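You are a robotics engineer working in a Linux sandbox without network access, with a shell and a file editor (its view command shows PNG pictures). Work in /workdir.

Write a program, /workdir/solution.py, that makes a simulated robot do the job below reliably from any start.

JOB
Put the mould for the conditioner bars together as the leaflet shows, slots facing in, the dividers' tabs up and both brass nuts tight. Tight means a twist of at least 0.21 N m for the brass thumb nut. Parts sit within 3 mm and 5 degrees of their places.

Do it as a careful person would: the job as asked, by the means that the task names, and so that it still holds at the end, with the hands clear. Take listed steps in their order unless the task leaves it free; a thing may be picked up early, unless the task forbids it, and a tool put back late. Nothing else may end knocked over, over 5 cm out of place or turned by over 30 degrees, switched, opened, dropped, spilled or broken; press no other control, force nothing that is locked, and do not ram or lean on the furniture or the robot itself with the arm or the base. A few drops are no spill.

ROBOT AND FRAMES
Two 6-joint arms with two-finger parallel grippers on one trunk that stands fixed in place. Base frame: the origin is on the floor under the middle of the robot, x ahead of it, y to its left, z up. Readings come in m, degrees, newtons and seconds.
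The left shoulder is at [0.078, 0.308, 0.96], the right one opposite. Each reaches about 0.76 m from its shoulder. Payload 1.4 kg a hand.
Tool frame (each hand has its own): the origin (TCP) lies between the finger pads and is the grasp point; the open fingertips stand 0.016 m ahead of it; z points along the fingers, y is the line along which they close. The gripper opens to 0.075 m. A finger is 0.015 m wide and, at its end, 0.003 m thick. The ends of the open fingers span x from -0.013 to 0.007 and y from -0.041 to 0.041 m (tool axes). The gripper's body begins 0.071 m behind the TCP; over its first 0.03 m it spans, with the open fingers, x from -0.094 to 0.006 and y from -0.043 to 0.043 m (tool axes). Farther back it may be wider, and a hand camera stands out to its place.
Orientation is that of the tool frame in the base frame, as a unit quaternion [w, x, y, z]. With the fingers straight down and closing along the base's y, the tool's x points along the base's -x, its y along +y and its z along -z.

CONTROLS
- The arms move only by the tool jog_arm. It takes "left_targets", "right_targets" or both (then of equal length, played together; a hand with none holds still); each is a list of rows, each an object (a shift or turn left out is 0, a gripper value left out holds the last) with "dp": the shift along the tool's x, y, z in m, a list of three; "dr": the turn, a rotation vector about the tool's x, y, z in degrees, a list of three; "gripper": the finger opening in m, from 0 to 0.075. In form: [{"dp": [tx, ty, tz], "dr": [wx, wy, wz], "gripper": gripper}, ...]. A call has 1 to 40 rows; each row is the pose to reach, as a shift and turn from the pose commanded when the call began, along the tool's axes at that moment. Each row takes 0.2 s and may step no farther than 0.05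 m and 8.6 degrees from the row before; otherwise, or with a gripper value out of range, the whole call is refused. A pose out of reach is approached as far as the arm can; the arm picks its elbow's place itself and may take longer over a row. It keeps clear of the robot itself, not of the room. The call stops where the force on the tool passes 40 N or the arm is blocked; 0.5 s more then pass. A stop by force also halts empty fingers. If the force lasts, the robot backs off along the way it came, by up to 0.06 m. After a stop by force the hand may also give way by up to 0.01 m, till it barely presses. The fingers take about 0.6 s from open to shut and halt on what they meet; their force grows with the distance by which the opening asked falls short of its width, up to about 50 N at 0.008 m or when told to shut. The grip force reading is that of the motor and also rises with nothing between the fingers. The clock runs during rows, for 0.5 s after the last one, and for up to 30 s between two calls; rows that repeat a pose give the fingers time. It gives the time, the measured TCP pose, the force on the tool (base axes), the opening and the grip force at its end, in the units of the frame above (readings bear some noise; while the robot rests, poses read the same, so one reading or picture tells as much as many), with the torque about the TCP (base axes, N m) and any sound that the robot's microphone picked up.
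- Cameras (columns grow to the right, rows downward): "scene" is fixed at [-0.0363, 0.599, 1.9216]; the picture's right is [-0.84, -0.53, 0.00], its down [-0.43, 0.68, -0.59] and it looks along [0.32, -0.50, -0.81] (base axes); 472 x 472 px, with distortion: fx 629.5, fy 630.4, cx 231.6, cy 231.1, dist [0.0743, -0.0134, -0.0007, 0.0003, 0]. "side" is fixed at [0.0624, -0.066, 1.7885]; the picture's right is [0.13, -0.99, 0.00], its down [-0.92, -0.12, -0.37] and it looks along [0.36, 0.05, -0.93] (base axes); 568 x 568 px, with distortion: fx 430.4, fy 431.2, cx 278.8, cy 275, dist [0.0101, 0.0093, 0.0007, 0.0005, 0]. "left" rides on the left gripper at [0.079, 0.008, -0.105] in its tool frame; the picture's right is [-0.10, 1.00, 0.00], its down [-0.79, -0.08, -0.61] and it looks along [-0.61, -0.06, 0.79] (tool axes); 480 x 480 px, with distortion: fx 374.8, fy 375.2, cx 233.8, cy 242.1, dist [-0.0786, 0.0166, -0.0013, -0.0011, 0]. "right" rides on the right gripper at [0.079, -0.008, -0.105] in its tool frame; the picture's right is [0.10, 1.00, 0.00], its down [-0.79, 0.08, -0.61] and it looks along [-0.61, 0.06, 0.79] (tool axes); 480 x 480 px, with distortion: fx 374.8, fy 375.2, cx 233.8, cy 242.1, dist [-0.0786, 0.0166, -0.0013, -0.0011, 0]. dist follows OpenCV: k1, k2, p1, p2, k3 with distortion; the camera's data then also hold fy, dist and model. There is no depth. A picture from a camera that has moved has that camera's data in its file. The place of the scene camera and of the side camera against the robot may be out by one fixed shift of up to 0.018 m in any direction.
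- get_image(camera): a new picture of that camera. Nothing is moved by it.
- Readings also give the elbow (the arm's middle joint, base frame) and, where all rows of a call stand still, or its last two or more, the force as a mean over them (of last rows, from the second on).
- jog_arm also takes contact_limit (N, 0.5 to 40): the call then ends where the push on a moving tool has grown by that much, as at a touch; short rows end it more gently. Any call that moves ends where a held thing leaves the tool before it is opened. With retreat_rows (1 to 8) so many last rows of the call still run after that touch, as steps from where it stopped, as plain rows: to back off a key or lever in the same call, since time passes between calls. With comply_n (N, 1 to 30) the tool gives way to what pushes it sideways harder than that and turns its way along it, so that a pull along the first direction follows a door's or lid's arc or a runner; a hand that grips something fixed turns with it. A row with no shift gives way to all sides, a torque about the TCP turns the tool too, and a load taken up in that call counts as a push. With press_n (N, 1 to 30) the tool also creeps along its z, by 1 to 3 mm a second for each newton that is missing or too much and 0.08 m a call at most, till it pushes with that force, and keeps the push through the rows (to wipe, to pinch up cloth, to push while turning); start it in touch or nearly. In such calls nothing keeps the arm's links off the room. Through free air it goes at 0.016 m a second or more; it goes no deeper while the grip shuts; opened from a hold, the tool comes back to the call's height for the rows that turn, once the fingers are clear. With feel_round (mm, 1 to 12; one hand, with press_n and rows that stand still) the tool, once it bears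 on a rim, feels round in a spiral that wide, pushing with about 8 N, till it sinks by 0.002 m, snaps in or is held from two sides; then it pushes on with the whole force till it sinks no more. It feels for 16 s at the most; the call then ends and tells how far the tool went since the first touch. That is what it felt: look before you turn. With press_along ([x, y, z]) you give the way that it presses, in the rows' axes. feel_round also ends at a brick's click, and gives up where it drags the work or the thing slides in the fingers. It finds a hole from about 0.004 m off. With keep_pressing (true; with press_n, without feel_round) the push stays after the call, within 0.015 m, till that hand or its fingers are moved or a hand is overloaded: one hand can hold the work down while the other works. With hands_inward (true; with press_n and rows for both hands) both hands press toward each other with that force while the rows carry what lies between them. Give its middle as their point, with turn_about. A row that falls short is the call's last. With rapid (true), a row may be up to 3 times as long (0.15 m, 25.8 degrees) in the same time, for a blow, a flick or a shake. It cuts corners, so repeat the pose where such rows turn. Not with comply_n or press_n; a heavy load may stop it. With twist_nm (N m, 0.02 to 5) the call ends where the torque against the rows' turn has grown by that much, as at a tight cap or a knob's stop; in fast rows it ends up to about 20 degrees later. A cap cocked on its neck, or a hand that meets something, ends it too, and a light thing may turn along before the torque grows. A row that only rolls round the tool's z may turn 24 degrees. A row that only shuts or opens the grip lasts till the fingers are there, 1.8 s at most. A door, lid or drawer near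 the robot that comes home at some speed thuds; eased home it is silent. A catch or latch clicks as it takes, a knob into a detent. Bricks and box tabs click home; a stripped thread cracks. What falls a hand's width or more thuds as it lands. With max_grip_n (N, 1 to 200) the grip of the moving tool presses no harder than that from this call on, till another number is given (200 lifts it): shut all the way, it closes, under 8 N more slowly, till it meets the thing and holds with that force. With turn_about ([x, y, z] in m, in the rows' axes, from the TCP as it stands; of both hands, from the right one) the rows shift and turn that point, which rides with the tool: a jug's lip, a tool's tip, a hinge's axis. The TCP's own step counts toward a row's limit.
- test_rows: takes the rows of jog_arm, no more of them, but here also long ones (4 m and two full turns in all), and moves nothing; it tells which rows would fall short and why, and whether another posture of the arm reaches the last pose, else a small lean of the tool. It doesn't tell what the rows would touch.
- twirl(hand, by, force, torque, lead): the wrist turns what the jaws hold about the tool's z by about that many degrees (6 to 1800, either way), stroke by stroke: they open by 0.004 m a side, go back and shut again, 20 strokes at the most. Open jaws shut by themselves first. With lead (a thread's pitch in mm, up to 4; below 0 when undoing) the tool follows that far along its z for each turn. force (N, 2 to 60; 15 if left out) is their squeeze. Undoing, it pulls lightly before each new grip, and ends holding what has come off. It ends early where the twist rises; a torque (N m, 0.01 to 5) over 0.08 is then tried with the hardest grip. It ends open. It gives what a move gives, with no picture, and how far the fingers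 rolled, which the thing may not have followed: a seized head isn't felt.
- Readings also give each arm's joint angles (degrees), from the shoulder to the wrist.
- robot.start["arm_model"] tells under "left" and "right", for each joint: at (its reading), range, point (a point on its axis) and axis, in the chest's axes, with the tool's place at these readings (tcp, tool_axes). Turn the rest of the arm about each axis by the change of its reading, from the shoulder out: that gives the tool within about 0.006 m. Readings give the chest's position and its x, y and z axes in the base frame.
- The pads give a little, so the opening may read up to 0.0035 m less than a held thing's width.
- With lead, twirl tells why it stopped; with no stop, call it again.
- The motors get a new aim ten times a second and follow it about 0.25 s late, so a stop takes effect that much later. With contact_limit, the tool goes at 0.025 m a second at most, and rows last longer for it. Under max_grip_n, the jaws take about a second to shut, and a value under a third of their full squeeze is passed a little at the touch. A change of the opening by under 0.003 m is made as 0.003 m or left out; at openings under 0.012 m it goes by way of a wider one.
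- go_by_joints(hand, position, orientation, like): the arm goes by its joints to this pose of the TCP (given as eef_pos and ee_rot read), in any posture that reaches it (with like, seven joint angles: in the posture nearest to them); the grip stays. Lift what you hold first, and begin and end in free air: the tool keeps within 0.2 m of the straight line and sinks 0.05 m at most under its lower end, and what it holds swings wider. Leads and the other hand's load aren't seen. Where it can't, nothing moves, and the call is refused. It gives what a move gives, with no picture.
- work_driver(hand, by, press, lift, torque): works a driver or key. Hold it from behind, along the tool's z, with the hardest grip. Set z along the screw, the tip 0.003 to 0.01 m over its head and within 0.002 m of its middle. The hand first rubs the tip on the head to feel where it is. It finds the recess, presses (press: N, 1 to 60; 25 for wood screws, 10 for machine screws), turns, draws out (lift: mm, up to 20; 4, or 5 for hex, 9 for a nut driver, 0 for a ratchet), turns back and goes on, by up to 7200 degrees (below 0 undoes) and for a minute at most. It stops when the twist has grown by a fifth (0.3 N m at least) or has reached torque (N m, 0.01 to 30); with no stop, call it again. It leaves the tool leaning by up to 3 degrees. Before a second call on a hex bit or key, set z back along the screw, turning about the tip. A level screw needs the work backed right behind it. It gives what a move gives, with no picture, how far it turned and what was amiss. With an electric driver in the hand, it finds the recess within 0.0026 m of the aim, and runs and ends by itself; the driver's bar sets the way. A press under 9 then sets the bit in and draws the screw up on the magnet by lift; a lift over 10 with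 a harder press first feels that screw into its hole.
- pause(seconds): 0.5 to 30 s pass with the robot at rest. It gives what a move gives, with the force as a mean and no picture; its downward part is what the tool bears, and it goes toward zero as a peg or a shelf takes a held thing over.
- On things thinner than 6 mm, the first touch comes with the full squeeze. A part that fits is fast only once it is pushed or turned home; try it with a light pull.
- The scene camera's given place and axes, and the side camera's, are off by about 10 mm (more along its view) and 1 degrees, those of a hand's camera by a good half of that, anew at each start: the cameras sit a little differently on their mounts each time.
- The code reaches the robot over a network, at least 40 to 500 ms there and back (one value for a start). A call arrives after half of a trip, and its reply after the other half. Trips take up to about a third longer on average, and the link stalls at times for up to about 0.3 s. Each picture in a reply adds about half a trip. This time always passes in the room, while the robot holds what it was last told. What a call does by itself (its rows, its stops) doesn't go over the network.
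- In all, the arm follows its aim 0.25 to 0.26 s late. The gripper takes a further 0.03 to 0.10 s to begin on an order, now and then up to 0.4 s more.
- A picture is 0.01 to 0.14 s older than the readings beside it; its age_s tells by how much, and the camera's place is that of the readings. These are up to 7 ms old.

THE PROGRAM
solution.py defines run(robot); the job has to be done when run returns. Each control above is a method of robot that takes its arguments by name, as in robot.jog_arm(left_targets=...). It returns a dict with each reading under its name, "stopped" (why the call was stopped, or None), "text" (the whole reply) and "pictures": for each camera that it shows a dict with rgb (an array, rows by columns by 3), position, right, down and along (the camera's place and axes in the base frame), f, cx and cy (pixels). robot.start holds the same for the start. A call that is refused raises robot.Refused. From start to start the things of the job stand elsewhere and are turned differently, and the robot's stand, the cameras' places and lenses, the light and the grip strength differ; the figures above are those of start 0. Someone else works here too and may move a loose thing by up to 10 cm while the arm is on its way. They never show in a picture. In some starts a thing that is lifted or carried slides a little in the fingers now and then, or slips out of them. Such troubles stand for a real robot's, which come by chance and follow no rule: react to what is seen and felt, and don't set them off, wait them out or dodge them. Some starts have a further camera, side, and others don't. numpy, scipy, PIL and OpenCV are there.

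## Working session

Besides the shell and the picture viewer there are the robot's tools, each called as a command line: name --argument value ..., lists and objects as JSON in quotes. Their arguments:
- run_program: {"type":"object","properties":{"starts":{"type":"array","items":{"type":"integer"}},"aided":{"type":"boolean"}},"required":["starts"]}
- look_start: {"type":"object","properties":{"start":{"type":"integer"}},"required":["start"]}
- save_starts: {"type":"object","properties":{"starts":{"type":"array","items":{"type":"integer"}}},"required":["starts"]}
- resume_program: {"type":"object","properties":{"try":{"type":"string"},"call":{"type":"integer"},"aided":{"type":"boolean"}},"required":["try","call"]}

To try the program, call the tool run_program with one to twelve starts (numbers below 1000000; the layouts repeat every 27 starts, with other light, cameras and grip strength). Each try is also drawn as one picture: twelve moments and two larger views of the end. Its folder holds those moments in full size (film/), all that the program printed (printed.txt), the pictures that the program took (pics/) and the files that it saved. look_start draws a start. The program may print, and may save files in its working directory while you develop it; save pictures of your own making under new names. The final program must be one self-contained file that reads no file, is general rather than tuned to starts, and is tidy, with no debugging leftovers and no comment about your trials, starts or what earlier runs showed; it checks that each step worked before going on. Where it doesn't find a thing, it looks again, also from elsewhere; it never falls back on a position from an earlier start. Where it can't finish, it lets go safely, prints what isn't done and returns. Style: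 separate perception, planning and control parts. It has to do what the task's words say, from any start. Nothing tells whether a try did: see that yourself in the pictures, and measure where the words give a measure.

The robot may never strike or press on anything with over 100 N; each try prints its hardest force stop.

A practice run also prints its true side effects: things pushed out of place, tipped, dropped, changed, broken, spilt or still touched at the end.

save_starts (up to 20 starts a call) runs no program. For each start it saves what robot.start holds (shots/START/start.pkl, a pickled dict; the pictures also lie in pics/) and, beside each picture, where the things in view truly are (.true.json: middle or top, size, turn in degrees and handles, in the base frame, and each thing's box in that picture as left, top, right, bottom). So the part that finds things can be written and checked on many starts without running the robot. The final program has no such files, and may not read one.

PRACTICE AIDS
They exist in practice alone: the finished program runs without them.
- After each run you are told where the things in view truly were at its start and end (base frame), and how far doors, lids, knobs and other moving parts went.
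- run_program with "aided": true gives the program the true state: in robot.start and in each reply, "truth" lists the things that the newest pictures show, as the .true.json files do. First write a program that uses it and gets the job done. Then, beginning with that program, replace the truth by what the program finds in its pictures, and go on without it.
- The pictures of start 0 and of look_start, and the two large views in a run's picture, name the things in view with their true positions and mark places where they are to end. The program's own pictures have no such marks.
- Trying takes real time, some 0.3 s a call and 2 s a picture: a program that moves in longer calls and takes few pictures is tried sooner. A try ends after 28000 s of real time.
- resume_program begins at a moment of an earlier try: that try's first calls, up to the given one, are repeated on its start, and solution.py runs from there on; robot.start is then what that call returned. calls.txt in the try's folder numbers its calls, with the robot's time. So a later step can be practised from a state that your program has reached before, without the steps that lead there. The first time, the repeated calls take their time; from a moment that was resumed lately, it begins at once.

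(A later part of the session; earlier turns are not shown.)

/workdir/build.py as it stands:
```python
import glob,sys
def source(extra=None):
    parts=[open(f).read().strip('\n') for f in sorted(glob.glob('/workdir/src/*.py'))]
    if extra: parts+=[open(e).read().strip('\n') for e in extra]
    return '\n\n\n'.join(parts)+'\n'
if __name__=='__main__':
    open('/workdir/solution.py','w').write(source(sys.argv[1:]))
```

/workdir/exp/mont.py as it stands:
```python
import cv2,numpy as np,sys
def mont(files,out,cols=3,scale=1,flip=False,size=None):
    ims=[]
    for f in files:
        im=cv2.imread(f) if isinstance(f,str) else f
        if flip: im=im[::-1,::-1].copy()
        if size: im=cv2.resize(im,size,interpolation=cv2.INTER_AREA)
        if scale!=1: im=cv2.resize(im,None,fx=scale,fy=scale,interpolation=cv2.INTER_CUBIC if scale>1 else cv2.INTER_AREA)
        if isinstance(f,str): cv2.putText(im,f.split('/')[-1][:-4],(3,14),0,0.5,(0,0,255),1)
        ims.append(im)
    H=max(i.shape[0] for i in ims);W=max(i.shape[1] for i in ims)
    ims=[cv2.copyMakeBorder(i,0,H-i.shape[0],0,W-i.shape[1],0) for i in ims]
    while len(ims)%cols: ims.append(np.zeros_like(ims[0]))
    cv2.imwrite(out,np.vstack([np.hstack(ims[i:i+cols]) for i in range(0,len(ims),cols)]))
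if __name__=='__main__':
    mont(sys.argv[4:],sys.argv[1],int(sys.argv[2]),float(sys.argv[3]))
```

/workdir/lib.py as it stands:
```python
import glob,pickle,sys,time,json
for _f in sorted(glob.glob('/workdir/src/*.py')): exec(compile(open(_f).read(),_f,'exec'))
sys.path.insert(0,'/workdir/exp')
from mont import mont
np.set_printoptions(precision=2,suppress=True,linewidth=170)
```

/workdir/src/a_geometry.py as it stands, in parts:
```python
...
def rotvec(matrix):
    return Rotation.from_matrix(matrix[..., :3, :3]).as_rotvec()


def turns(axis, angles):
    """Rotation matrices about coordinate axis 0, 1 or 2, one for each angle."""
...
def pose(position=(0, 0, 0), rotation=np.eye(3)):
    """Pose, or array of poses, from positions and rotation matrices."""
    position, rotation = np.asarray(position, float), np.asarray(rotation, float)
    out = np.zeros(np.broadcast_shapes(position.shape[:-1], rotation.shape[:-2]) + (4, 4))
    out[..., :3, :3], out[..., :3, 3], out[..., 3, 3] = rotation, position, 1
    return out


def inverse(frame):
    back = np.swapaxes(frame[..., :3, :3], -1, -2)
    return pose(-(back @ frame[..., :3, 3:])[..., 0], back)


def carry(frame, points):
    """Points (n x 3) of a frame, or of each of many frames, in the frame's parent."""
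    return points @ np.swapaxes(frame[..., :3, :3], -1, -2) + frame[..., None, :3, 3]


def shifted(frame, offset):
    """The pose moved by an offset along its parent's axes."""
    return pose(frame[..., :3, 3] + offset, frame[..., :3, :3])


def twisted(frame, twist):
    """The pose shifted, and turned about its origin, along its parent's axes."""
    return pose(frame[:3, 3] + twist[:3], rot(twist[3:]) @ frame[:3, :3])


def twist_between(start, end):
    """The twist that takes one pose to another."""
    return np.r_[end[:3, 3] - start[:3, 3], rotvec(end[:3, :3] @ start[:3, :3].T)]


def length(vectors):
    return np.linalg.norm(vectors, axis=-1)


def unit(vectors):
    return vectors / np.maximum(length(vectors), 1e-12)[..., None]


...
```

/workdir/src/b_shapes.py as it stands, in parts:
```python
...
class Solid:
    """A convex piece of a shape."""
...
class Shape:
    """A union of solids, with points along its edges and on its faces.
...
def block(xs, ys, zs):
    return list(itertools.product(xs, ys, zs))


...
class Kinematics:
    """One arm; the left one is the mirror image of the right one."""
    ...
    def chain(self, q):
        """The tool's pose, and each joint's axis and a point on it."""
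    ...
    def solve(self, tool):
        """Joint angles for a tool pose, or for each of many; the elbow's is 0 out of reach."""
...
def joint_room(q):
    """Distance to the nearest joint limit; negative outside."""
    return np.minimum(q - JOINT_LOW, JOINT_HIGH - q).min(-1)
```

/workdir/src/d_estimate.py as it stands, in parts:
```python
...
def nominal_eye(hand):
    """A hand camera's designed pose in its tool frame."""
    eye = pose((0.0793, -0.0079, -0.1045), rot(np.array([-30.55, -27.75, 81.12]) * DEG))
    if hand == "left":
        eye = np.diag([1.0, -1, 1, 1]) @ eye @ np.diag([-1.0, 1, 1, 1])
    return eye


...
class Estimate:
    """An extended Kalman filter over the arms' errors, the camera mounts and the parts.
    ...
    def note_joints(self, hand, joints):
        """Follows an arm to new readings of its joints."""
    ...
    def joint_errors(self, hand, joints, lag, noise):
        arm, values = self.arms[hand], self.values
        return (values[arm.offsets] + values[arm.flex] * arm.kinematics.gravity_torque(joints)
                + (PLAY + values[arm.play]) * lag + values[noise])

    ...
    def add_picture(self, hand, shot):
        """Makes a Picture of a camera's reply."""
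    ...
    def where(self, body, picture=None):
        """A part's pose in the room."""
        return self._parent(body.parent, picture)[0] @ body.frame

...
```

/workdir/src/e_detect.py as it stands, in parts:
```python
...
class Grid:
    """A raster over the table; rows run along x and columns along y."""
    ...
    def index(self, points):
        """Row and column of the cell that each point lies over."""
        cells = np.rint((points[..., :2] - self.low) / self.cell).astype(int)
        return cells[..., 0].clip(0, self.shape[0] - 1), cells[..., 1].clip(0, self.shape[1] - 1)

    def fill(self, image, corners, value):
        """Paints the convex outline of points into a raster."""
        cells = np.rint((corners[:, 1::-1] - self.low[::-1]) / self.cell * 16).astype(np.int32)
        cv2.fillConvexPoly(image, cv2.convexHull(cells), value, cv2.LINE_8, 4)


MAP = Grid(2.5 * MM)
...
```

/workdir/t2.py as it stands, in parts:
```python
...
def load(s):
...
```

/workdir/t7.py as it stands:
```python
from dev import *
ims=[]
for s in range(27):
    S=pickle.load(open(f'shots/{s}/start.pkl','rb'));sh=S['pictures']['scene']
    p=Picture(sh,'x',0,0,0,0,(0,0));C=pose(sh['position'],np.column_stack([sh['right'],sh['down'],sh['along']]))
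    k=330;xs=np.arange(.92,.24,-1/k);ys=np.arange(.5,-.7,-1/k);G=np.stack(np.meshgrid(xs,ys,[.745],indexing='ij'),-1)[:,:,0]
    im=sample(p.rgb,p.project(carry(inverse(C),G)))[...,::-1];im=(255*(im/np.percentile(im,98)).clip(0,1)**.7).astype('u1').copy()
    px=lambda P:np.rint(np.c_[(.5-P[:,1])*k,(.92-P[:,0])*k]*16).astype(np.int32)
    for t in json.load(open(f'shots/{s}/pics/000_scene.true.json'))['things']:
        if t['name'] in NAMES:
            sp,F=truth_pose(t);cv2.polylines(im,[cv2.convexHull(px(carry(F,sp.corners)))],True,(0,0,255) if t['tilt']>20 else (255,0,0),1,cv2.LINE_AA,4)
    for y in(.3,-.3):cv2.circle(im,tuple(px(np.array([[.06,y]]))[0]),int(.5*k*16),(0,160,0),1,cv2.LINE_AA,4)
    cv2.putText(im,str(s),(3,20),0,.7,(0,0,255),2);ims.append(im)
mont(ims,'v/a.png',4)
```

View /workdir/v/a.png

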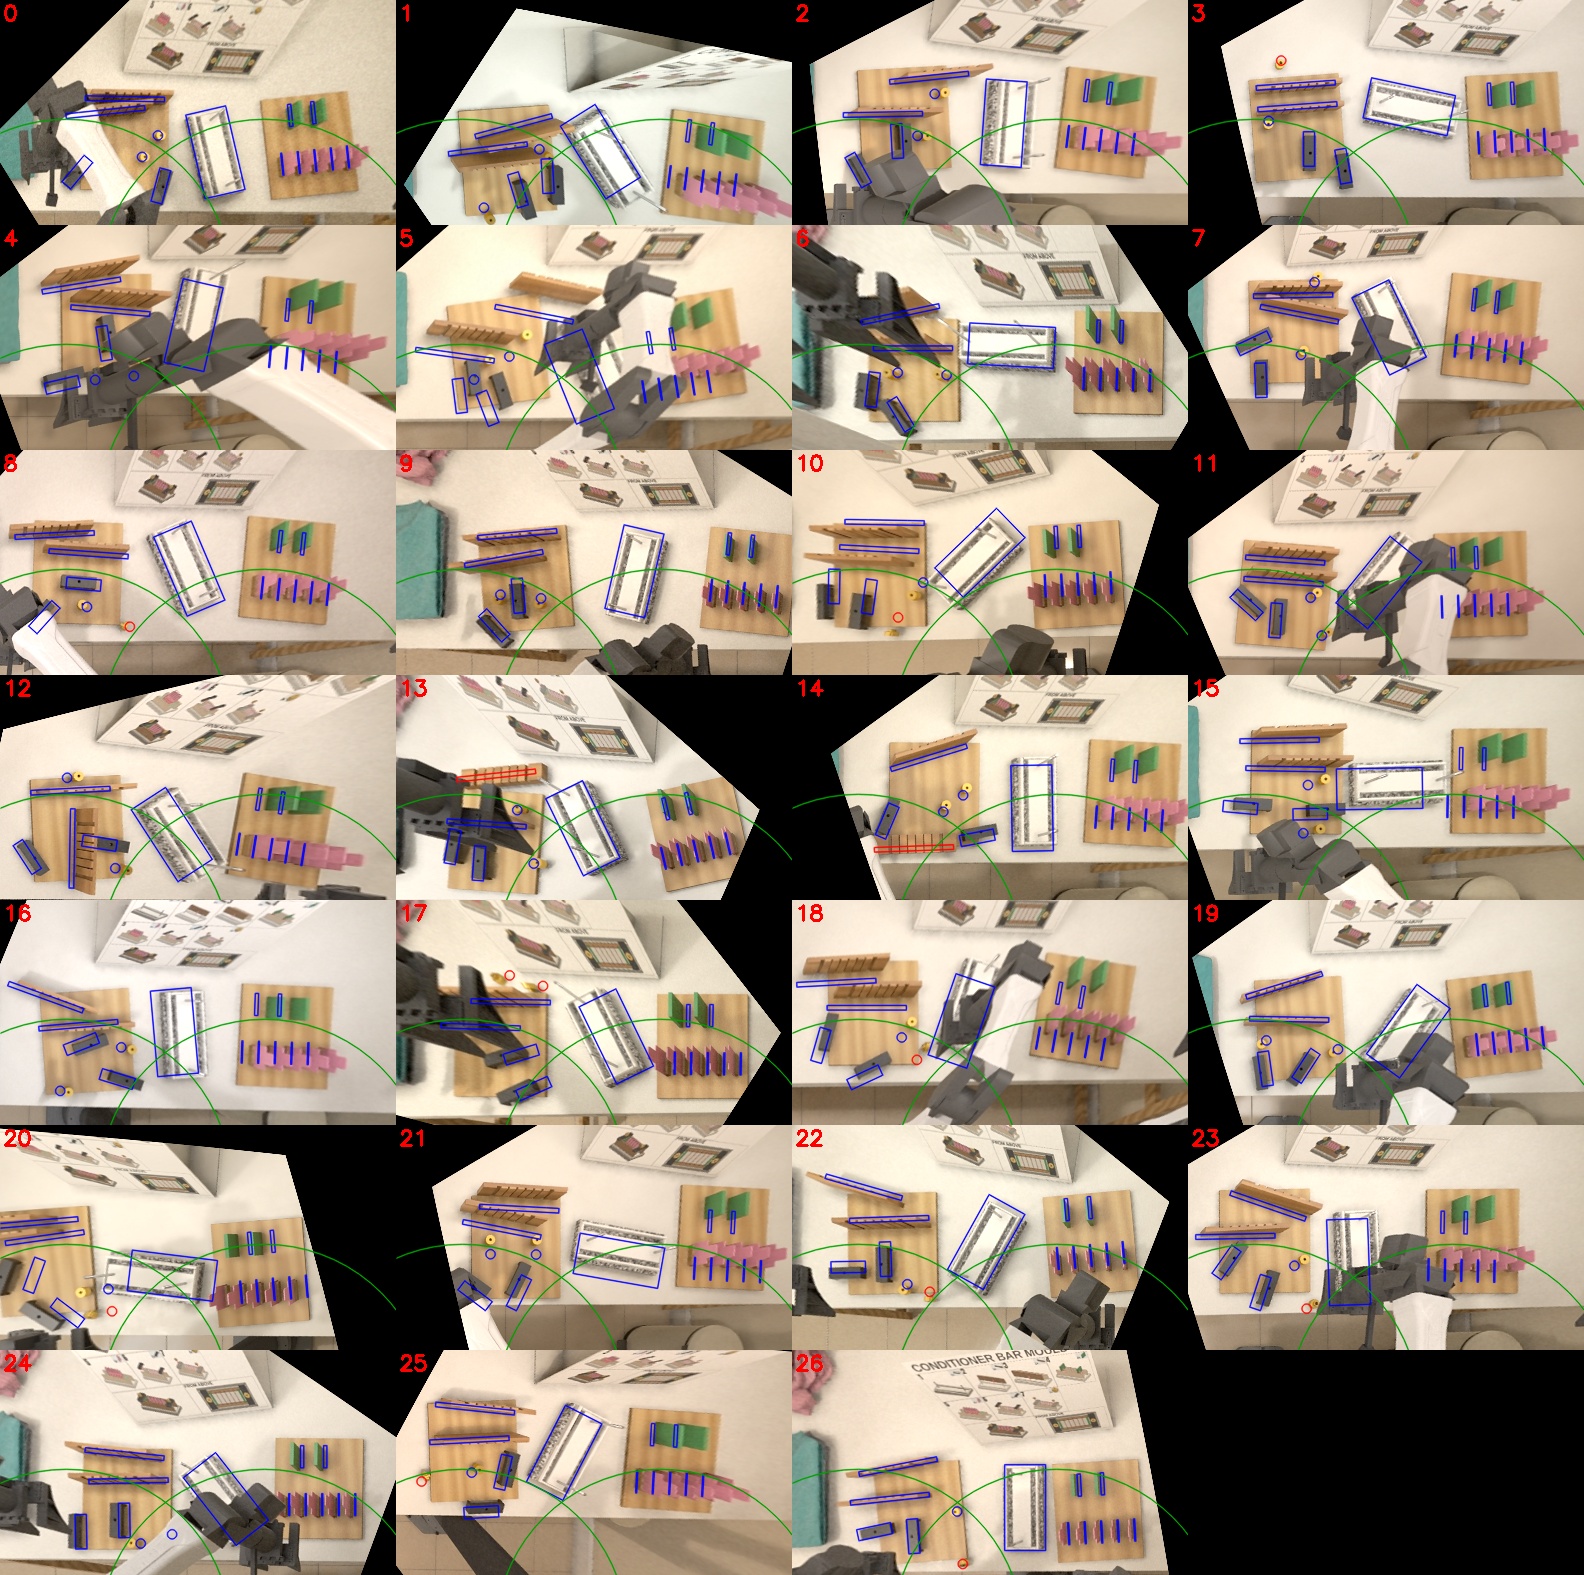

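```bash
cd /workdir
cat > src/f_paths.py <<'E'
# ======================================================================================
# Planning: free space, paths and viewpoints
# ======================================================================================

def thin_out(points, cell):
    """One of the points in each cube of a lattice."""
    return points[np.unique(np.floor(points / cell), axis=0, return_index=True)[1]]


FINGER_POINTS = [np.vstack([finger.corners, thin_out(finger.points, 4 * MM),
                            thin_out(finger.skin, 9 * MM)]) for finger in FINGERS]
WRIST = Shape("wrist", "dark", [Solid(block((-82, -6), (-38, 38), (-205, -110)), "dark")],
              spacing=8 * MM)
CAMERA_BOX = np.array(list(itertools.product((-1, 0, 1), repeat=3))) * 17 * MM


def hand_points(eye, opening):
    """Points all over a gripper with its wrist and camera, in the tool frame."""
    stalk = np.linspace((0, 0, -0.12), eye[:3, 3] - 0.02 * Z, 8)
    return np.vstack([FINGER_POINTS[0] - opening / 2 * Y, FINGER_POINTS[1] + opening / 2 * Y,
                      PALM.corners, PALM.skin, WRIST.corners, WRIST.skin, stalk,
                      carry(eye, CAMERA_BOX - 12 * MM * Z)])


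class Obstacles:
    """The table's contents as height maps, for telling how clear of them points are."""

    GRID = Grid(2 * MM)
    MARGINS = np.array([2, 4, 8, 14, 24]) * MM

    def __init__(self, boards, backdrop, placed):
        grid = self.GRID
        on_board = cv2.dilate(boards.astype(np.uint8), np.ones((3, 3)))[MAP.index(grid.points)]
        self.ground = np.where(on_board, BOARD_Z, TABLE_Z)
        behind = grid.points[..., 0] - backdrop[MAP.index(grid.points[0])[1]]
        heights = np.where(behind > 0, TABLE_Z + 0.03 + 3 * behind, 0).astype(np.float32)
        solids = [carry(frame, solid.corners) for shape, frame in placed for solid in shape.solids]
        self.things = np.zeros(grid.shape, np.float32)
        for corners in sorted(solids, key=lambda corners: corners[:, 2].max()):
            grid.fill(self.things, corners, float(corners[:, 2].max()))
        heights = np.maximum(heights, self.things)
        sizes = 2 * np.rint(self.MARGINS / grid.cell).astype(int) + 1
        self.grown = np.stack([cv2.dilate(heights, cv2.getStructuringElement(cv2.MORPH_ELLIPSE, (k, k)))
                               for k in sizes], -1)

    def clearance(self, frames, points, floor_weight=1.0):
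        """For each frame, about how far its points stay from everything; 24 mm at most.

        The distance to the table or a board counts floor_weight times.
        """
        out = []
        for start in range(0, len(frames), 200):
            world = carry(frames[start:start + 200], points).astype(np.float32)
            cells = self.GRID.index(world)
            gaps = (world[..., 2:] - self.grown[cells]).min(1)
            out.append(np.minimum(np.minimum(gaps, self.MARGINS).max(1),
                                  floor_weight * (world[..., 2] - self.ground[cells]).min(1)))
        return np.concatenate(out + [[]])


def backdrop_line(boards, placed):
    """For each column of the map, the x from which on nothing is known to be free.

    The leaflet and whatever else stands behind the work lies beyond this line.
    """
    covered = boards.astype(np.uint8)
    for shape, frame in placed:
        MAP.fill(covered, carry(frame, shape.corners), 1)
    farthest = (covered * MAP.points[..., 0]).max(0).astype(np.float32)
    return np.maximum(cv2.dilate(farthest[None], np.ones((1, 61)))[0] + 0.045, 0.6)


def straight(start, end, step=8 * MM):
    """Tool poses along a straight line, without the first."""
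    twist = twist_between(start, end)
    count = int(max(length(twist[:3]) / step, length(twist[3:]) / (2.5 * DEG))) + 1
    return np.array([twisted(start, twist * k / count) for k in range(1, count + 1)])


def swept(start, end, step=2.5 * DEG):
    """Joint angles along a straight line in joint space, without the first."""
    return np.linspace(start, end, int(abs(end - start).max() / step) + 2)[1:]


def raised(kinematics, tool, height):
    """Joint angles on the way up by a height, drawn in toward the shoulder where need be."""
    inward = unit((kinematics.origin - tool[:3, 3]) * (1, 1, 0))
    path = [kinematics.solve(tool)]
    for lift in np.linspace(0, height, int(height / 0.01) + 1)[1:]:
        options = kinematics.solve(shifted(tool, lift * Z + np.outer(np.linspace(0, 0.1, 51), inward)))
        fine = joint_room(options) > min(joint_room(path[0]), 4 * DEG) - 1e-3
        if not fine.any():
            return None
        path.append(options[fine.argmax()])
    return np.array(path)


def plan_path(kinematics, obstacles, points, start, goal):
    """The lowest way up, across and down between two postures that keeps the points clear."""
    def clearances(path):
        return obstacles.clearance(kinematics.tool(path), points)

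    ends = []
    for joints in (start, goal):
        lifts = [raised(kinematics, kinematics.tool(joints), height)
                 for height in (0, 0.02, 0.04, 0.07, 0.1, 0.13, 0.17)]
        ends.append([lift for lift in lifts if lift is not None])
    wanted = min(14 * MM, *clearances(np.array([start, goal])))
    best, best_clearance = None, -np.inf
    for up, down in sorted(itertools.product(*ends), key=lambda pair: len(pair[0]) + len(pair[1])):
        across = swept(up[-1], down[-1])
        if length(kinematics.tool(up[-1])[:3, 3] - kinematics.tool(down[-1])[:3, 3]) > 0.03:
            wanted = 14 * MM
        clearance = clearances(across).min()
        if clearance > best_clearance:
            best, best_clearance = np.vstack([up[1:], across, down[::-1][1:]]), clearance
        if clearance > wanted - 0.1 * MM:
            break
    return best if best_clearance > 1 * MM else None


def view_postures(kinematics, eye, target, distances, elevations=(88, 72, 56, 42)):
    """Postures whose camera has a point in the open part of its picture.

    Gives the joint angles, the tool poses and the directions of sight.
    """
    tilt = turns(0, 17 * DEG)
    distance, elevation, azimuth, roll = np.array(list(itertools.product(
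        distances, elevations, range(0, 360, 30), range(0, 360, 20)))).T
    sight = turns(2, azimuth * DEG) @ turns(1, (90 + elevation) * DEG)
    cameras = pose(target - distance[:, None] * sight[..., 2], sight @ turns(2, roll * DEG) @ tilt.T)
    tools = cameras @ inverse(eye)
    joints = kinematics.solve(tools)
    fine = joint_room(joints) > 5 * DEG
    return joints[fine], tools[fine], sight[fine, :, 2]
E
cat > src/h_arm.py <<'E'
# ======================================================================================
# Control: one soft arm
# ======================================================================================

FRICTION = np.array([0.42, 1.3, 0.85, 0.85, 0.85, 0.85]) * DEG
SAG = np.array([0.08, 0.1, 0.35, 0, 0, 0]) * DEG
ARRIVED = np.array([0.12, 0.35, 0.35, 0.15, 0.15, 0.3]) * DEG
WIDE_OPEN = 0.075


class Trouble(Exception):
    """A step can't go on as planned."""


class Arm:
    """Moves an arm along joint paths. Each joint is led by the angle that its friction holds
    back, which is learnt from where the moves end.

    Joint angles given to its methods are true ones, as the estimate has them.
    """

    def __init__(self, robot, hand, estimate):
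        self.robot, self.hand, self.estimate = robot, hand, estimate
        self.state = estimate.arms[hand]
        self.kinematics = self.state.kinematics
        self.lead = np.stack([-SAG, FRICTION], 1)
        self.lead_doubt = np.array([np.diag([f, 0.3 * f]) ** 2 for f in FRICTION])
        self.grip = WIDE_OPEN
        self.read(robot.start)
        self.command = self.reading.copy()

    # ---- readings

    def read(self, reply):
        """Takes in a reply; the tool's place is read more finely than the joints."""
        joints = np.delete(reply[f"{self.hand}_joint angles"], 2) * DEG
        tool, axes, points = self.kinematics.chain(joints)
        lever = np.cross(axes, tool[:3, 3] - points)
        miss = np.array(reply[f"{self.hand}_eef_pos"]) - tool[:3, 3]
        self.reading = joints + lever @ np.linalg.solve(lever.T @ lever + 0.01 * np.eye(3), miss)
        self.estimate.note_joints(self.hand, self.reading)
        self.state.opening = reply[f"{self.hand}_grip_width"]
        self.reply = reply

    @property
    def errors(self):
        return self.estimate.joint_errors(self.hand, self.state.joints, self.state.lag,
                                          self.state.noise)

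    @property
    def joints(self):
        return self.state.joints + self.errors

    @property
    def tool(self):
        return self.estimate.tool(self.hand)

    def picture(self):
        shot = self.robot.get_image(camera=self.hand)["pictures"][self.hand]
        return self.estimate.add_picture(self.hand, shot)

    # ---- commands

    def rows(self, commands):
        """jog_arm's rows that lead from the standing command through joint commands."""
        relative = inverse(self.kinematics.tool(self.command)) @ self.kinematics.tool(commands)
        return [{"dp": frame[:3, 3].tolist(), "dr": (rotvec(frame) / DEG).tolist(),
                 "gripper": float(self.grip)} for frame in relative]

    def send(self, commands, **options):
        """Plays joint commands, one to a row; steps too long for a row are divided."""
        steps, last = [], self.command
        for command in np.clip(commands, JOINT_LOW, JOINT_HIGH):
            twist = twist_between(*self.kinematics.tool(np.array([last, command])))
            count = int(max(length(twist[:3]) / 0.045, length(twist[3:]) / (8 * DEG))) + 1
            steps += list(np.linspace(last, command, count + 1)[1:])
            last = command
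        for start in range(0, len(steps), 40):
            part = np.array(steps[start:start + 40])
            self.read(self.robot.jog_arm(**{f"{self.hand}_targets": self.rows(part)}, **options))
            self.command = part[-1]
            if self.reply["stopped"] or "out of reach" in self.reply["text"]:
                self.lose_command()
                return False
        return True

    def lose_command(self):
        """After a stop, the standing command is only known to lie near the readings."""
        self.command = self.reading.copy()
        self.lead_doubt[:, 0, 0] += FRICTION ** 2

    def as_read(self, path):
        """The readings at which the arm truly has these joint angles."""
        state = self.state
        steps = np.diff(np.vstack([self.joints, path]), axis=0)
        out, lag = [], state.lag
        for joints, step in zip(path, steps):
            lag = np.clip(lag - step / (0.5 * PLAY), -1, 1)
            out.append(joints - self.estimate.joint_errors(self.hand, joints, lag, state.noise))
        return np.array(out)

    def follow(self, path, pace=0.035, free=True, wait=2):
        """Moves along a joint path at up to pace metres a row, then eases the joints' drive.

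        A move that may end in a touch isn't free, and teaches nothing about friction.
        """
        goals = self.as_read(path)
        tools = self.kinematics.tool(np.vstack([self.reading, goals]))
        cost = np.maximum(length(np.diff(tools[:, :3, 3], axis=0)), 0.3 * length(
            rotvec(tools[1:, :3, :3] @ np.swapaxes(tools[:-1, :3, :3], 1, 2))))
        travelled = np.r_[0, np.cumsum(cost + 1e-9)]
        count = int(travelled[-1] / pace) + 1
        marks = np.linspace(0, 1, count + 1)
        if count > 3:
            marks = np.interp(np.linspace(0, 1, count + 3), [0, 2 / (count + 2), count / (count + 2), 1],
                              [0, 1 / count, 1 - 1 / count, 1])
        goals = np.array([np.interp(marks * travelled[-1], travelled, column)
                          for column in np.vstack([self.reading, goals]).T]).T
        drive, drives = np.zeros(6), []
        for step in np.diff(goals, axis=0):
            drive = np.clip(drive + step / (0.08 * DEG), -1, 1)
            drives.append(drive)
        commands = goals[1:] + self.lead[:, 0] + self.lead[:, 1] * np.array(drives)
        for waypoint in goals[1:-1]:
            self.estimate.note_joints(self.hand, waypoint) if count > 3 else None
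        start = self.reading
        done = self.send(np.vstack([commands, [commands[-1]] * wait, [goals[-1] + self.lead[:, 0]]]))
        if done and free:
            self.learn(commands[-1], drive, (self.reading - start) * drive > 0.5 * DEG)
        self.last_move = (start, goals[-1], commands[-1], drive, self.reading, count)
        return done

    def learn(self, command, drive, moved):
        """Updates each moved joint's lead from how far it stayed behind its command."""
        for j in np.flatnonzero(moved & (abs(drive) == 1)):
            row = np.array([1, drive[j]])
            doubt = self.lead_doubt[j] + np.diag([0.04, 0.02]) ** 2 * DEG ** 2
            gain = doubt @ row / (row @ doubt @ row + (0.25 * FRICTION[j]) ** 2)
            miss = command[j] - self.reading[j] - row @ self.lead[j]
            self.lead[j] += gain * np.clip(miss, -2 * FRICTION[j], 2 * FRICTION[j])
            self.lead_doubt[j] = doubt - np.outer(gain, row @ doubt)

    def set_grip(self, opening, **options):
        """Moves only the fingers."""
        self.grip = opening
        self.send(np.array([self.command] * 2), **options)
E
cat > exp/x_log.py <<'E'
import pickle,time as _time
class Logged:
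    def __init__(s,r): s.r=r;s.start=r.start;s.Refused=r.Refused;s.log=[];s.t=_time.time();s.spent=0
    def __getattr__(s,n):
        def f(**k):
            t=_time.time();o=getattr(s.r,n)(**k);s.spent+=_time.time()-t
            s.log.append((n,{a:b for a,b in k.items()},o));return o
        return f
    def save(s): pickle.dump((s.start,s.log),open('log.pkl','wb'))
E
cat > exp/x1.py <<'E'
def survey_posture(k,slew,r,z,tilt,roll):
    s=k.sign;R=turns(2,s*slew*DEG)@turns(1,-tilt*DEG)@np.diag([-1.,1,-1])@turns(2,s*roll*DEG)
    return k.solve(pose(k.origin*(1,1,0)+turns(2,s*slew*DEG)@X*r+z*Z,R))
SURV=[(-22,.30,1.0,-6,0),(-20,.46,.98,4,0),(-22,.58,.95,30,-95),(6,.47,.97,0,10),(10,.30,1.0,-6,0),(42,.34,1.0,-5,10),(36,.47,.97,6,0),(40,.58,.94,30,95),(55,.44,.95,0,70),(12,.50,.95,12,-65),(30,.33,.92,15,-20)]
def run(robot):
    robot=Logged(robot);E=Estimate();arms={h:Arm(robot,h,E) for h in HANDS};M=[];PP=[]
    try:
        for h,a in arms.items():
            a.follow(swept(a.joints,survey_posture(a.kinematics,-40,.3,1.0,0,-30)));M.append((h,a.last_move))
        for h,a in arms.items():
            for v in SURV:
                q=survey_posture(a.kinematics,*v)
                if joint_room(q)<0:print('bad',v,q/DEG);continue
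                a.follow(swept(a.joints,q));M.append((h,a.last_move));p=a.picture();PP.append((h,a.state.opening,p.joints,p.lag,robot.log[-1][2],a.reading))
            for i in range(8):
                d=RANDOM.normal(size=6)*DEG*(0.4,1.5)[i%2];a.follow(swept(a.joints,a.joints+d),pace=.01);M.append((h,a.last_move))
            a.follow(swept(a.joints,survey_posture(a.kinematics,-40,.3,1.0,0,-30)));M.append((h,a.last_move));print(h,(a.lead.T/DEG).round(2).tolist())
    finally:
        pickle.dump((M,PP),open('x.pkl','wb'));print('t',_time.time()-robot.t,robot.spent,a.reply['time_s'])
E
python3 - <<'E'
from lib import *
exec(open('exp/x1.py').read())
for v in SURV+[(-40,.3,1.0,0,-30)]:
    k=Kinematics('right');q=survey_posture(k,*v);C=k.tool(q)@nominal_eye('right');d=C[:3,:3]@turns(0,17*DEG)@Z
    print(v,(q/DEG).round(),C[:3,3],C[:3,3]+d*(.75-C[2,3])/d[2])
k=Kinematics('right');j,t,s=view_postures(k,nominal_eye('right'),np.array([.5,-.2,.75]),(.2,));print(len(j),carry(inverse(t[0]@nominal_eye('right')),np.array([[.5,-.2,.75]])))
E
```

```text
(-22, 0.3, 1.0, -6, 0) [-22.  22.  75.  89.  90.  -0.] [ 0.27 -0.39  1.11] [ 0.36 -0.42  0.75]
(-20, 0.46, 0.98, 4, 0) [-20.  61.   0. 102.  90.   0.] [ 0.39 -0.43  1.09] [ 0.66 -0.51  0.75]
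(-22, 0.58, 0.95, 30, -95) [-17.  45.  57.  48.  93. -91.] [ 0.53 -0.58  1.05] [ 0.71 -0.52  0.75]
(6, 0.47, 0.97, 0, 10) [  5.  63.   0. 103.  90.   9.] [ 0.42 -0.26  1.08] [ 0.65 -0.24  0.75]
(10, 0.3, 1.0, -6, 0) [10. 22. 75. 89. 90.  0.] [ 0.29 -0.27  1.11] [ 0.38 -0.24  0.75]
(42, 0.34, 1.0, -5, 10) [41. 31. 61. 93. 90.  9.] [ 0.26 -0.11  1.11] [ 0.34 -0.05  0.75]
(36, 0.47, 0.97, 6, 0) [36. 62.  0. 99. 90. -0.] [ 0.36 -0.09  1.09] [0.59 0.09 0.75]
(40, 0.58, 0.94, 30, 95) [35. 45. 59. 46. 87. 91.] [0.41 0.1  1.03] [0.62 0.11 0.75]
(55, 0.44, 0.95, 0, 70) [50. 46. 48. 87. 90. 65.] [0.23 0.07 1.05] [0.35 0.05 0.75]
(12, 0.5, 0.95, 12, -65) [ 17.  51.  38.  79.  91. -60.] [ 0.52 -0.28  1.05] [ 0.6  -0.15  0.75]
(30, 0.33, 0.92, 15, -20) [ 33.   9. 108.  48.  91. -17.] [ 0.28 -0.21  1.  ] [ 0.4  -0.09  0.75]
(-40, 0.3, 1.0, 0, -30) [-36.  15.  83.  82.  90. -26.] [ 0.21 -0.49  1.1 ] [ 0.34 -0.5   0.75]
265 [[-0.   -0.06  0.19]]
```

```bash
cd /workdir; sed -i 's/(-20,.46,.98,4,0)/(-20,.44,.95,5,0)/;s/(6,.47,.97,0,10)/(6,.44,.95,3,10)/;s/(36,.47,.97,6,0)/(36,.44,.95,8,0)/' exp/x1.py; python3 build.py exp/x_log.py exp/x1.py
```

```text
(no output)
```

run_program --starts '[3]'

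```text
start 3: the program ran to its end; ended at 99 s after 48 calls; force stops 0; side effects: none; picture: runs/007_start3/film.png
truly, at the start (base frame, m): mould base middle [0.598, -0.169, 0.787], turned -102.0 degrees; slotted side middle [0.663, 0.175, 0.775], turned -86.0 degrees; end wall middle [0.636, -0.412, 0.771], turned -87.0 degrees; clamp bar middle [0.418, 0.031, 0.754], turned 100.0 degrees; slotted side middle [0.598, 0.17, 0.775], turned -86.0 degrees; end wall middle [0.639, -0.482, 0.771], turned -87.0 degrees; clamp bar middle [0.47, 0.135, 0.757], turned 90.0 degrees; pink divider middle [0.489, -0.379, 0.783], turned -87.0 degrees; pink divider middle [0.492, -0.429, 0.783], turned -87.0 degrees; pink divider middle [0.494, -0.479, 0.783], turned -87.0 degrees; pink divider middle [0.496, -0.529, 0.783], turned -87.0 degrees; pink divider middle [0.499, -0.579, 0.783], turned -87.0 degrees; brass thumb nut middle [0.555, 0.257, 0.758], turned -98.0 degrees; brass thumb nut middle [0.738, 0.219, 0.75], turned 21.0 degrees; folded teal t-shirt middle [0.603, 0.546, 0.769], turned -89.0 degrees; folded grey t-shirt middle [0.62, 0.551, 0.749], turned -91.0 degrees
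truly, at the end (base frame, m): mould base middle [0.598, -0.169, 0.787], turned -102.0 degrees; slotted side middle [0.663, 0.175, 0.775], turned -86.0 degrees; end wall middle [0.636, -0.412, 0.771], turned -87.0 degrees; clamp bar middle [0.418, 0.031, 0.754], turned 100.0 degrees; slotted side middle [0.598, 0.17, 0.775], turned -86.0 degrees; end wall middle [0.639, -0.482, 0.771], turned -87.0 degrees; clamp bar middle [0.47, 0.135, 0.757], turned 90.0 degrees; pink divider middle [0.489, -0.379, 0.783], turned -87.0 degrees; pink divider middle [0.492, -0.429, 0.783], turned -87.0 degrees; pink divider middle [0.494, -0.479, 0.783], turned -87.0 degrees; pink divider middle [0.496, -0.529, 0.783], turned -87.0 degrees; pink divider middle [0.499, -0.579, 0.783], turned -87.0 degrees; brass thumb nut middle [0.555, 0.257, 0.758], turned -98.0 degrees; brass thumb nut middle [0.738, 0.219, 0.75], turned 21.0 degrees; parts board middle [0.554, -0.476, 0.751], turned -87.0 degrees; folded teal t-shirt middle [0.603, 0.546, 0.769], turned -89.0 degrees
bad (-22, 0.3, 1.0, -6, 0) [-2.20000000e+01  2.18680228e+01  7.52265656e+01  8.89054116e+01
  9.00000000e+01 -3.37771273e-16]
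bad (6, 0.44, 0.95, 3, 10) [ 5.07763216 52.15798082 35.44879879 89.3936084  89.95172908  9.07889602]
bad (10, 0.3, 1.0, -6, 0) [1.00000000e+01 2.18680228e+01 7.52265656e+01 8.89054116e+01
 9.00000000e+01 5.45017365e-15]
bad (42, 0.34, 1.0, -5, 10) [40.89924922 31.23410555 61.14575447 92.61922196 90.0959309   8.90343688]
left [[-0.1, -0.22, -0.28, -0.12, 0.01, -0.08], [0.37, 1.24, 0.53, 0.56, 0.73, 0.75]]
bad (-22, 0.3, 1.0, -6, 0) [-2.20000000e+01  2.18680228e+01  7.52265656e+01  8.89054116e+01
  9.00000000e+01 -3.37771273e-16]
bad (6, 0.44, 0.95, 3, 10) [ 5.07763216 52.15798082 35.44879879 89.3936084  89.95172908  9.07889602]
bad (10, 0.3, 1.0, -6, 0) [1.00000000e+01 2.18680228e+01 7.52265656e+01 8.89054116e+01
 9.00000000e+01 5.45017365e-15]
bad (42, 0.34, 1.0, -5, 10) [40.89924922 31.23410555 61.14575447 92.61922196 90.0959309   8.90343688]
right [[-0.01, -0.2, -0.2, -0.03, -0.01, 0.02], [0.38, 1.23, 0.67, 0.56, 0.67, 0.79]]
t 124.87782907485962 124.20613145828247 98.8
```

```bash
cd /workdir; python3 - <<'E'
from lib import *
M,PP=pickle.load(open('runs/007_start3/x.pkl','rb'))
for h,(st,goal,cmd,drive,rd,n) in M[2:]: print(h[0],n,'move',((goal-st)/DEG).round(1),'err',(rd-goal)/DEG)
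print(np.array([(p[2]-p[5])/DEG for p in PP]))
E
head -c 1500 runs/007_start3/calls.txt
```

```text
l 6 move [ 16.9  33.3 -41.    2.6   0.2  26.5] err [ 0.29  0.42 -1.82  0.93  0.15  0.07]
l 15 move [  2.8  -4.   16.5 -37.1   2.6 -90.9] err [-0.05 -0.02  1.05 -0.77  0.01  0.12]
l 16 move [53.  -1.5 -7.2 30.4 -2.8 90.7] err [-0.03 -0.15  0.49 -0.07 -0.16 -0.22]
l 15 move [ -1.4   1.8   8.  -31.9  -2.4  90.8] err [ 0.19 -0.68  0.17  0.23  0.   -0.12]
l 8 move [ 15.    1.4 -11.8  40.5   2.8 -25.9] err [-0.05 -0.63  1.15 -0.43  0.05 -0.38]
l 14 move [ -33.4    6.2  -10.8   -7.6    0.9 -124.8] err [ 0.04  0.41 -0.38  0.07  0.27  0.1 ]
l 7 move [ 16.2 -42.6  70.4 -30.9  -0.9  43.1] err [ 0.21 -0.47 -0.11 -0.1  -0.14  0.14]
l 1 move [ 0.1 -0.1  0.3  0.2 -0.3  0.1] err [-0.05 -0.2  -0.34  0.   -0.16 -0.04]
l 3 move [ 2.   1.6 -1.3 -2.  -0.9  0.1] err [-0.16  0.16  0.29 -0.04 -0.11  0.05]
l 1 move [-1.3 -0.3 -0.5 -0.3 -0.2 -0.4] err [ 0.03 -0.11  0.05 -0.06  0.03 -0.34]
l 3 move [ 0.9  1.8 -0.2  2.2 -1.   0.8] err [-0.08  0.13 -0.11  0.25  0.12  0.23]
l 1 move [ 0.4  0.  -0.3 -0.6 -0.2  0.1] err [ 0.17 -0.06 -0.02  0.17  0.17  0.42]
l 2 move [-1.8 -0.5 -0.2  1.   0.6  0.5] err [ 0.16 -0.07  0.06  0.09 -0.14  0.07]
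l 1 move [-0.3 -0.1  0.5  0.6 -0.8  0.6] err [ 0.2   0.06 -0.48  0.13  0.14  0.09]
l 2 move [ 2.3  1.4  0.6 -0.7  2.5  2.9] err [ 0.09  0.17 -0.48  0.05  0.1   0.06]
l 13 move [-72.1   2.3 -22.6  33.1  -0.2 -14.5] err [ 0.06  0.14 -0.25  0.15  0.05  0.1 ]
r 6 move [ 16.4  33.  -40.9   3.3   0.5  26.5] err [ 0.13 -0.32 -0.92  1.07  0.16  0.28]
r 15 move [  2.9  -3.3  15.6 -37.3   2.4 -91.1] err [-0.02  0.12  0.57  0.18  0.12  0.13]
r 16 move [52.9 -1.7 -6.7 29.4 -3.  90.7] err [-0.03 -0.51  0.57 -0.22 -0.16 -0.02]
r 15 move [ -1.4   2.2   8.  -31.7  -2.4  90.6] err [ 0.03 -0.68  0.3   0.16 -0.01 -0.03]
r 8 move [ 15.2   1.4 -11.9  40.6   2.8 -26. ] err [ 0.05 -0.41  0.37 -0.22 -0.15  0.02]
r 14 move [ -33.5    6.   -10.1   -7.8    1.1 -125.2] err [-0.14  0.09  0.15 -0.17  0.16  0.11]
r 7 move [ 16.4 -42.2  69.8 -30.7  -0.8  43.1] err [ 0.04 -0.23 -0.61  0.47 -0.15 -0.06]
r 1 move [ 0.9  0.7  0.2 -0.5  0.   0.5] err [ 0.02  0.37 -0.18  0.3   0.02  0.09]
r 2 move [-2.3  0.6  0.6  1.2 -1.8 -1.2] err [-0.06  0.11  0.2  -0.21  0.18 -0.17]
r 1 move [-0.2 -0.7  0.7 -0.4  0.4 -0.1] err [-0.11  0.01 -0.4   0.06 -0.3  -0.1 ]
r 3 move [ 2.7  2.2  1.  -3.3  0.2  1.3] err [ 0.12  0.38 -0.19 -0.1   0.06  0.34]
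r 1 move [ 0.4 -0.4  0.7 -0.5 -0.6  0.4] err [-0.19 -0.14 -0.4   0.24  0.05 -0.07]
r 2 move [ 0.1  3.2  0.3 -0.9 -0.6 -1.9] err [-0.05 -0.07  0.29 -0.29  0.15 -0.12]
r 2 move [-0.8  0.3  0.2  0.7 -0.3  0.9] err [ 0.22  0.15 -0.21  0.    0.11  0.28]
r 2 move [-0.4  2.4 -0.8 -1.3  0.7  1.5] err [-0.06  0.08  0.11  0.01 -0.28  0.05]
r 13 move [-69.6  -3.2 -26.2  38.7   1.7 -10.7] err [-0.17 -0.04 -0.71  0.17  0.45 -0.4 ]
[[ 0.05 -0.01  0.02  0.02 -0.03 -0.05]
 [ 0.01 -0.21  0.35  0.01 -0.01 -0.11]
 [ 0.04 -0.07  0.12 -0.02 -0.12 -0.05]
 [ 0.04 -0.03  0.09 -0.03 -0.06 -0.02]
 [ 0.05 -0.01  0.01  0.02 -0.07 -0.08]
 [ 0.07 -0.26  0.4  -0.03 -0.03  0.04]
 [ 0.04 -0.06  0.07  0.07 -0.09 -0.02]
 [ 0.06 -0.28  0.54 -0.25  0.03  0.16]
 [ 0.05 -0.26  0.5  -0.14  0.08  0.03]
 [ 0.1  -0.01  0.07  0.02 -0.05  0.14]
 [ 0.11 -0.13  0.24 -0.03  0.1   0.08]
 [ 0.14  0.03  0.01  0.   -0.06  0.14]
 [ 0.12 -0.2   0.42 -0.09 -0.    0.19]
 [ 0.21 -0.05  0.02  0.14  0.01  0.25]]
1 1.8 s jog_arm
2 3.5 s jog_arm
3 6.4 s jog_arm
4 6.6 s get_image
5 11.4 s jog_arm
6 11.6 s get_image
7 16.6 s jog_arm
8 16.8 s get_image
9 21.6 s jog_arm
10 21.8 s get_image
11 25.1 s jog_arm
12 25.3 s get_image
13 30.0 s jog_arm
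14 30.2 s get_image
15 33.4 s jog_arm
16 33.6 s get_image
17 35.2 s jog_arm
18 37.1 s jog_arm
19 38.5 s jog_arm
20 40.4 s jog_arm
21 41.9 s jog_arm
22 43.6 s jog_arm
23 45.1 s jog_arm
24 46.8 s jog_arm
25 51.1 s jog_arm
26 54.0 s jog_arm
27 54.1 s get_image
28 58.9 s jog_arm
29 59.1 s get_image
30 64.1 s jog_arm
31 64.3 s get_image
32 69.1 s jog_arm
33 69.3 s get_image
34 72.9 s jog_arm
35 73.0 s get_image
36 77.7 s jog_arm
37 77.8 s get_image
38 81.0 s jog_arm
39 81.2 s get_image
40 82.8 s jog_arm
41 84.5 s jog_arm
42 86.0 s jog_arm
43 87.8 s jog_arm
44 89.3 s jog_arm
45 91.0 s jog_arm
46 92.7 s jog_arm
47 94.5 s jog_arm
48 98.8 s jog_arm
```

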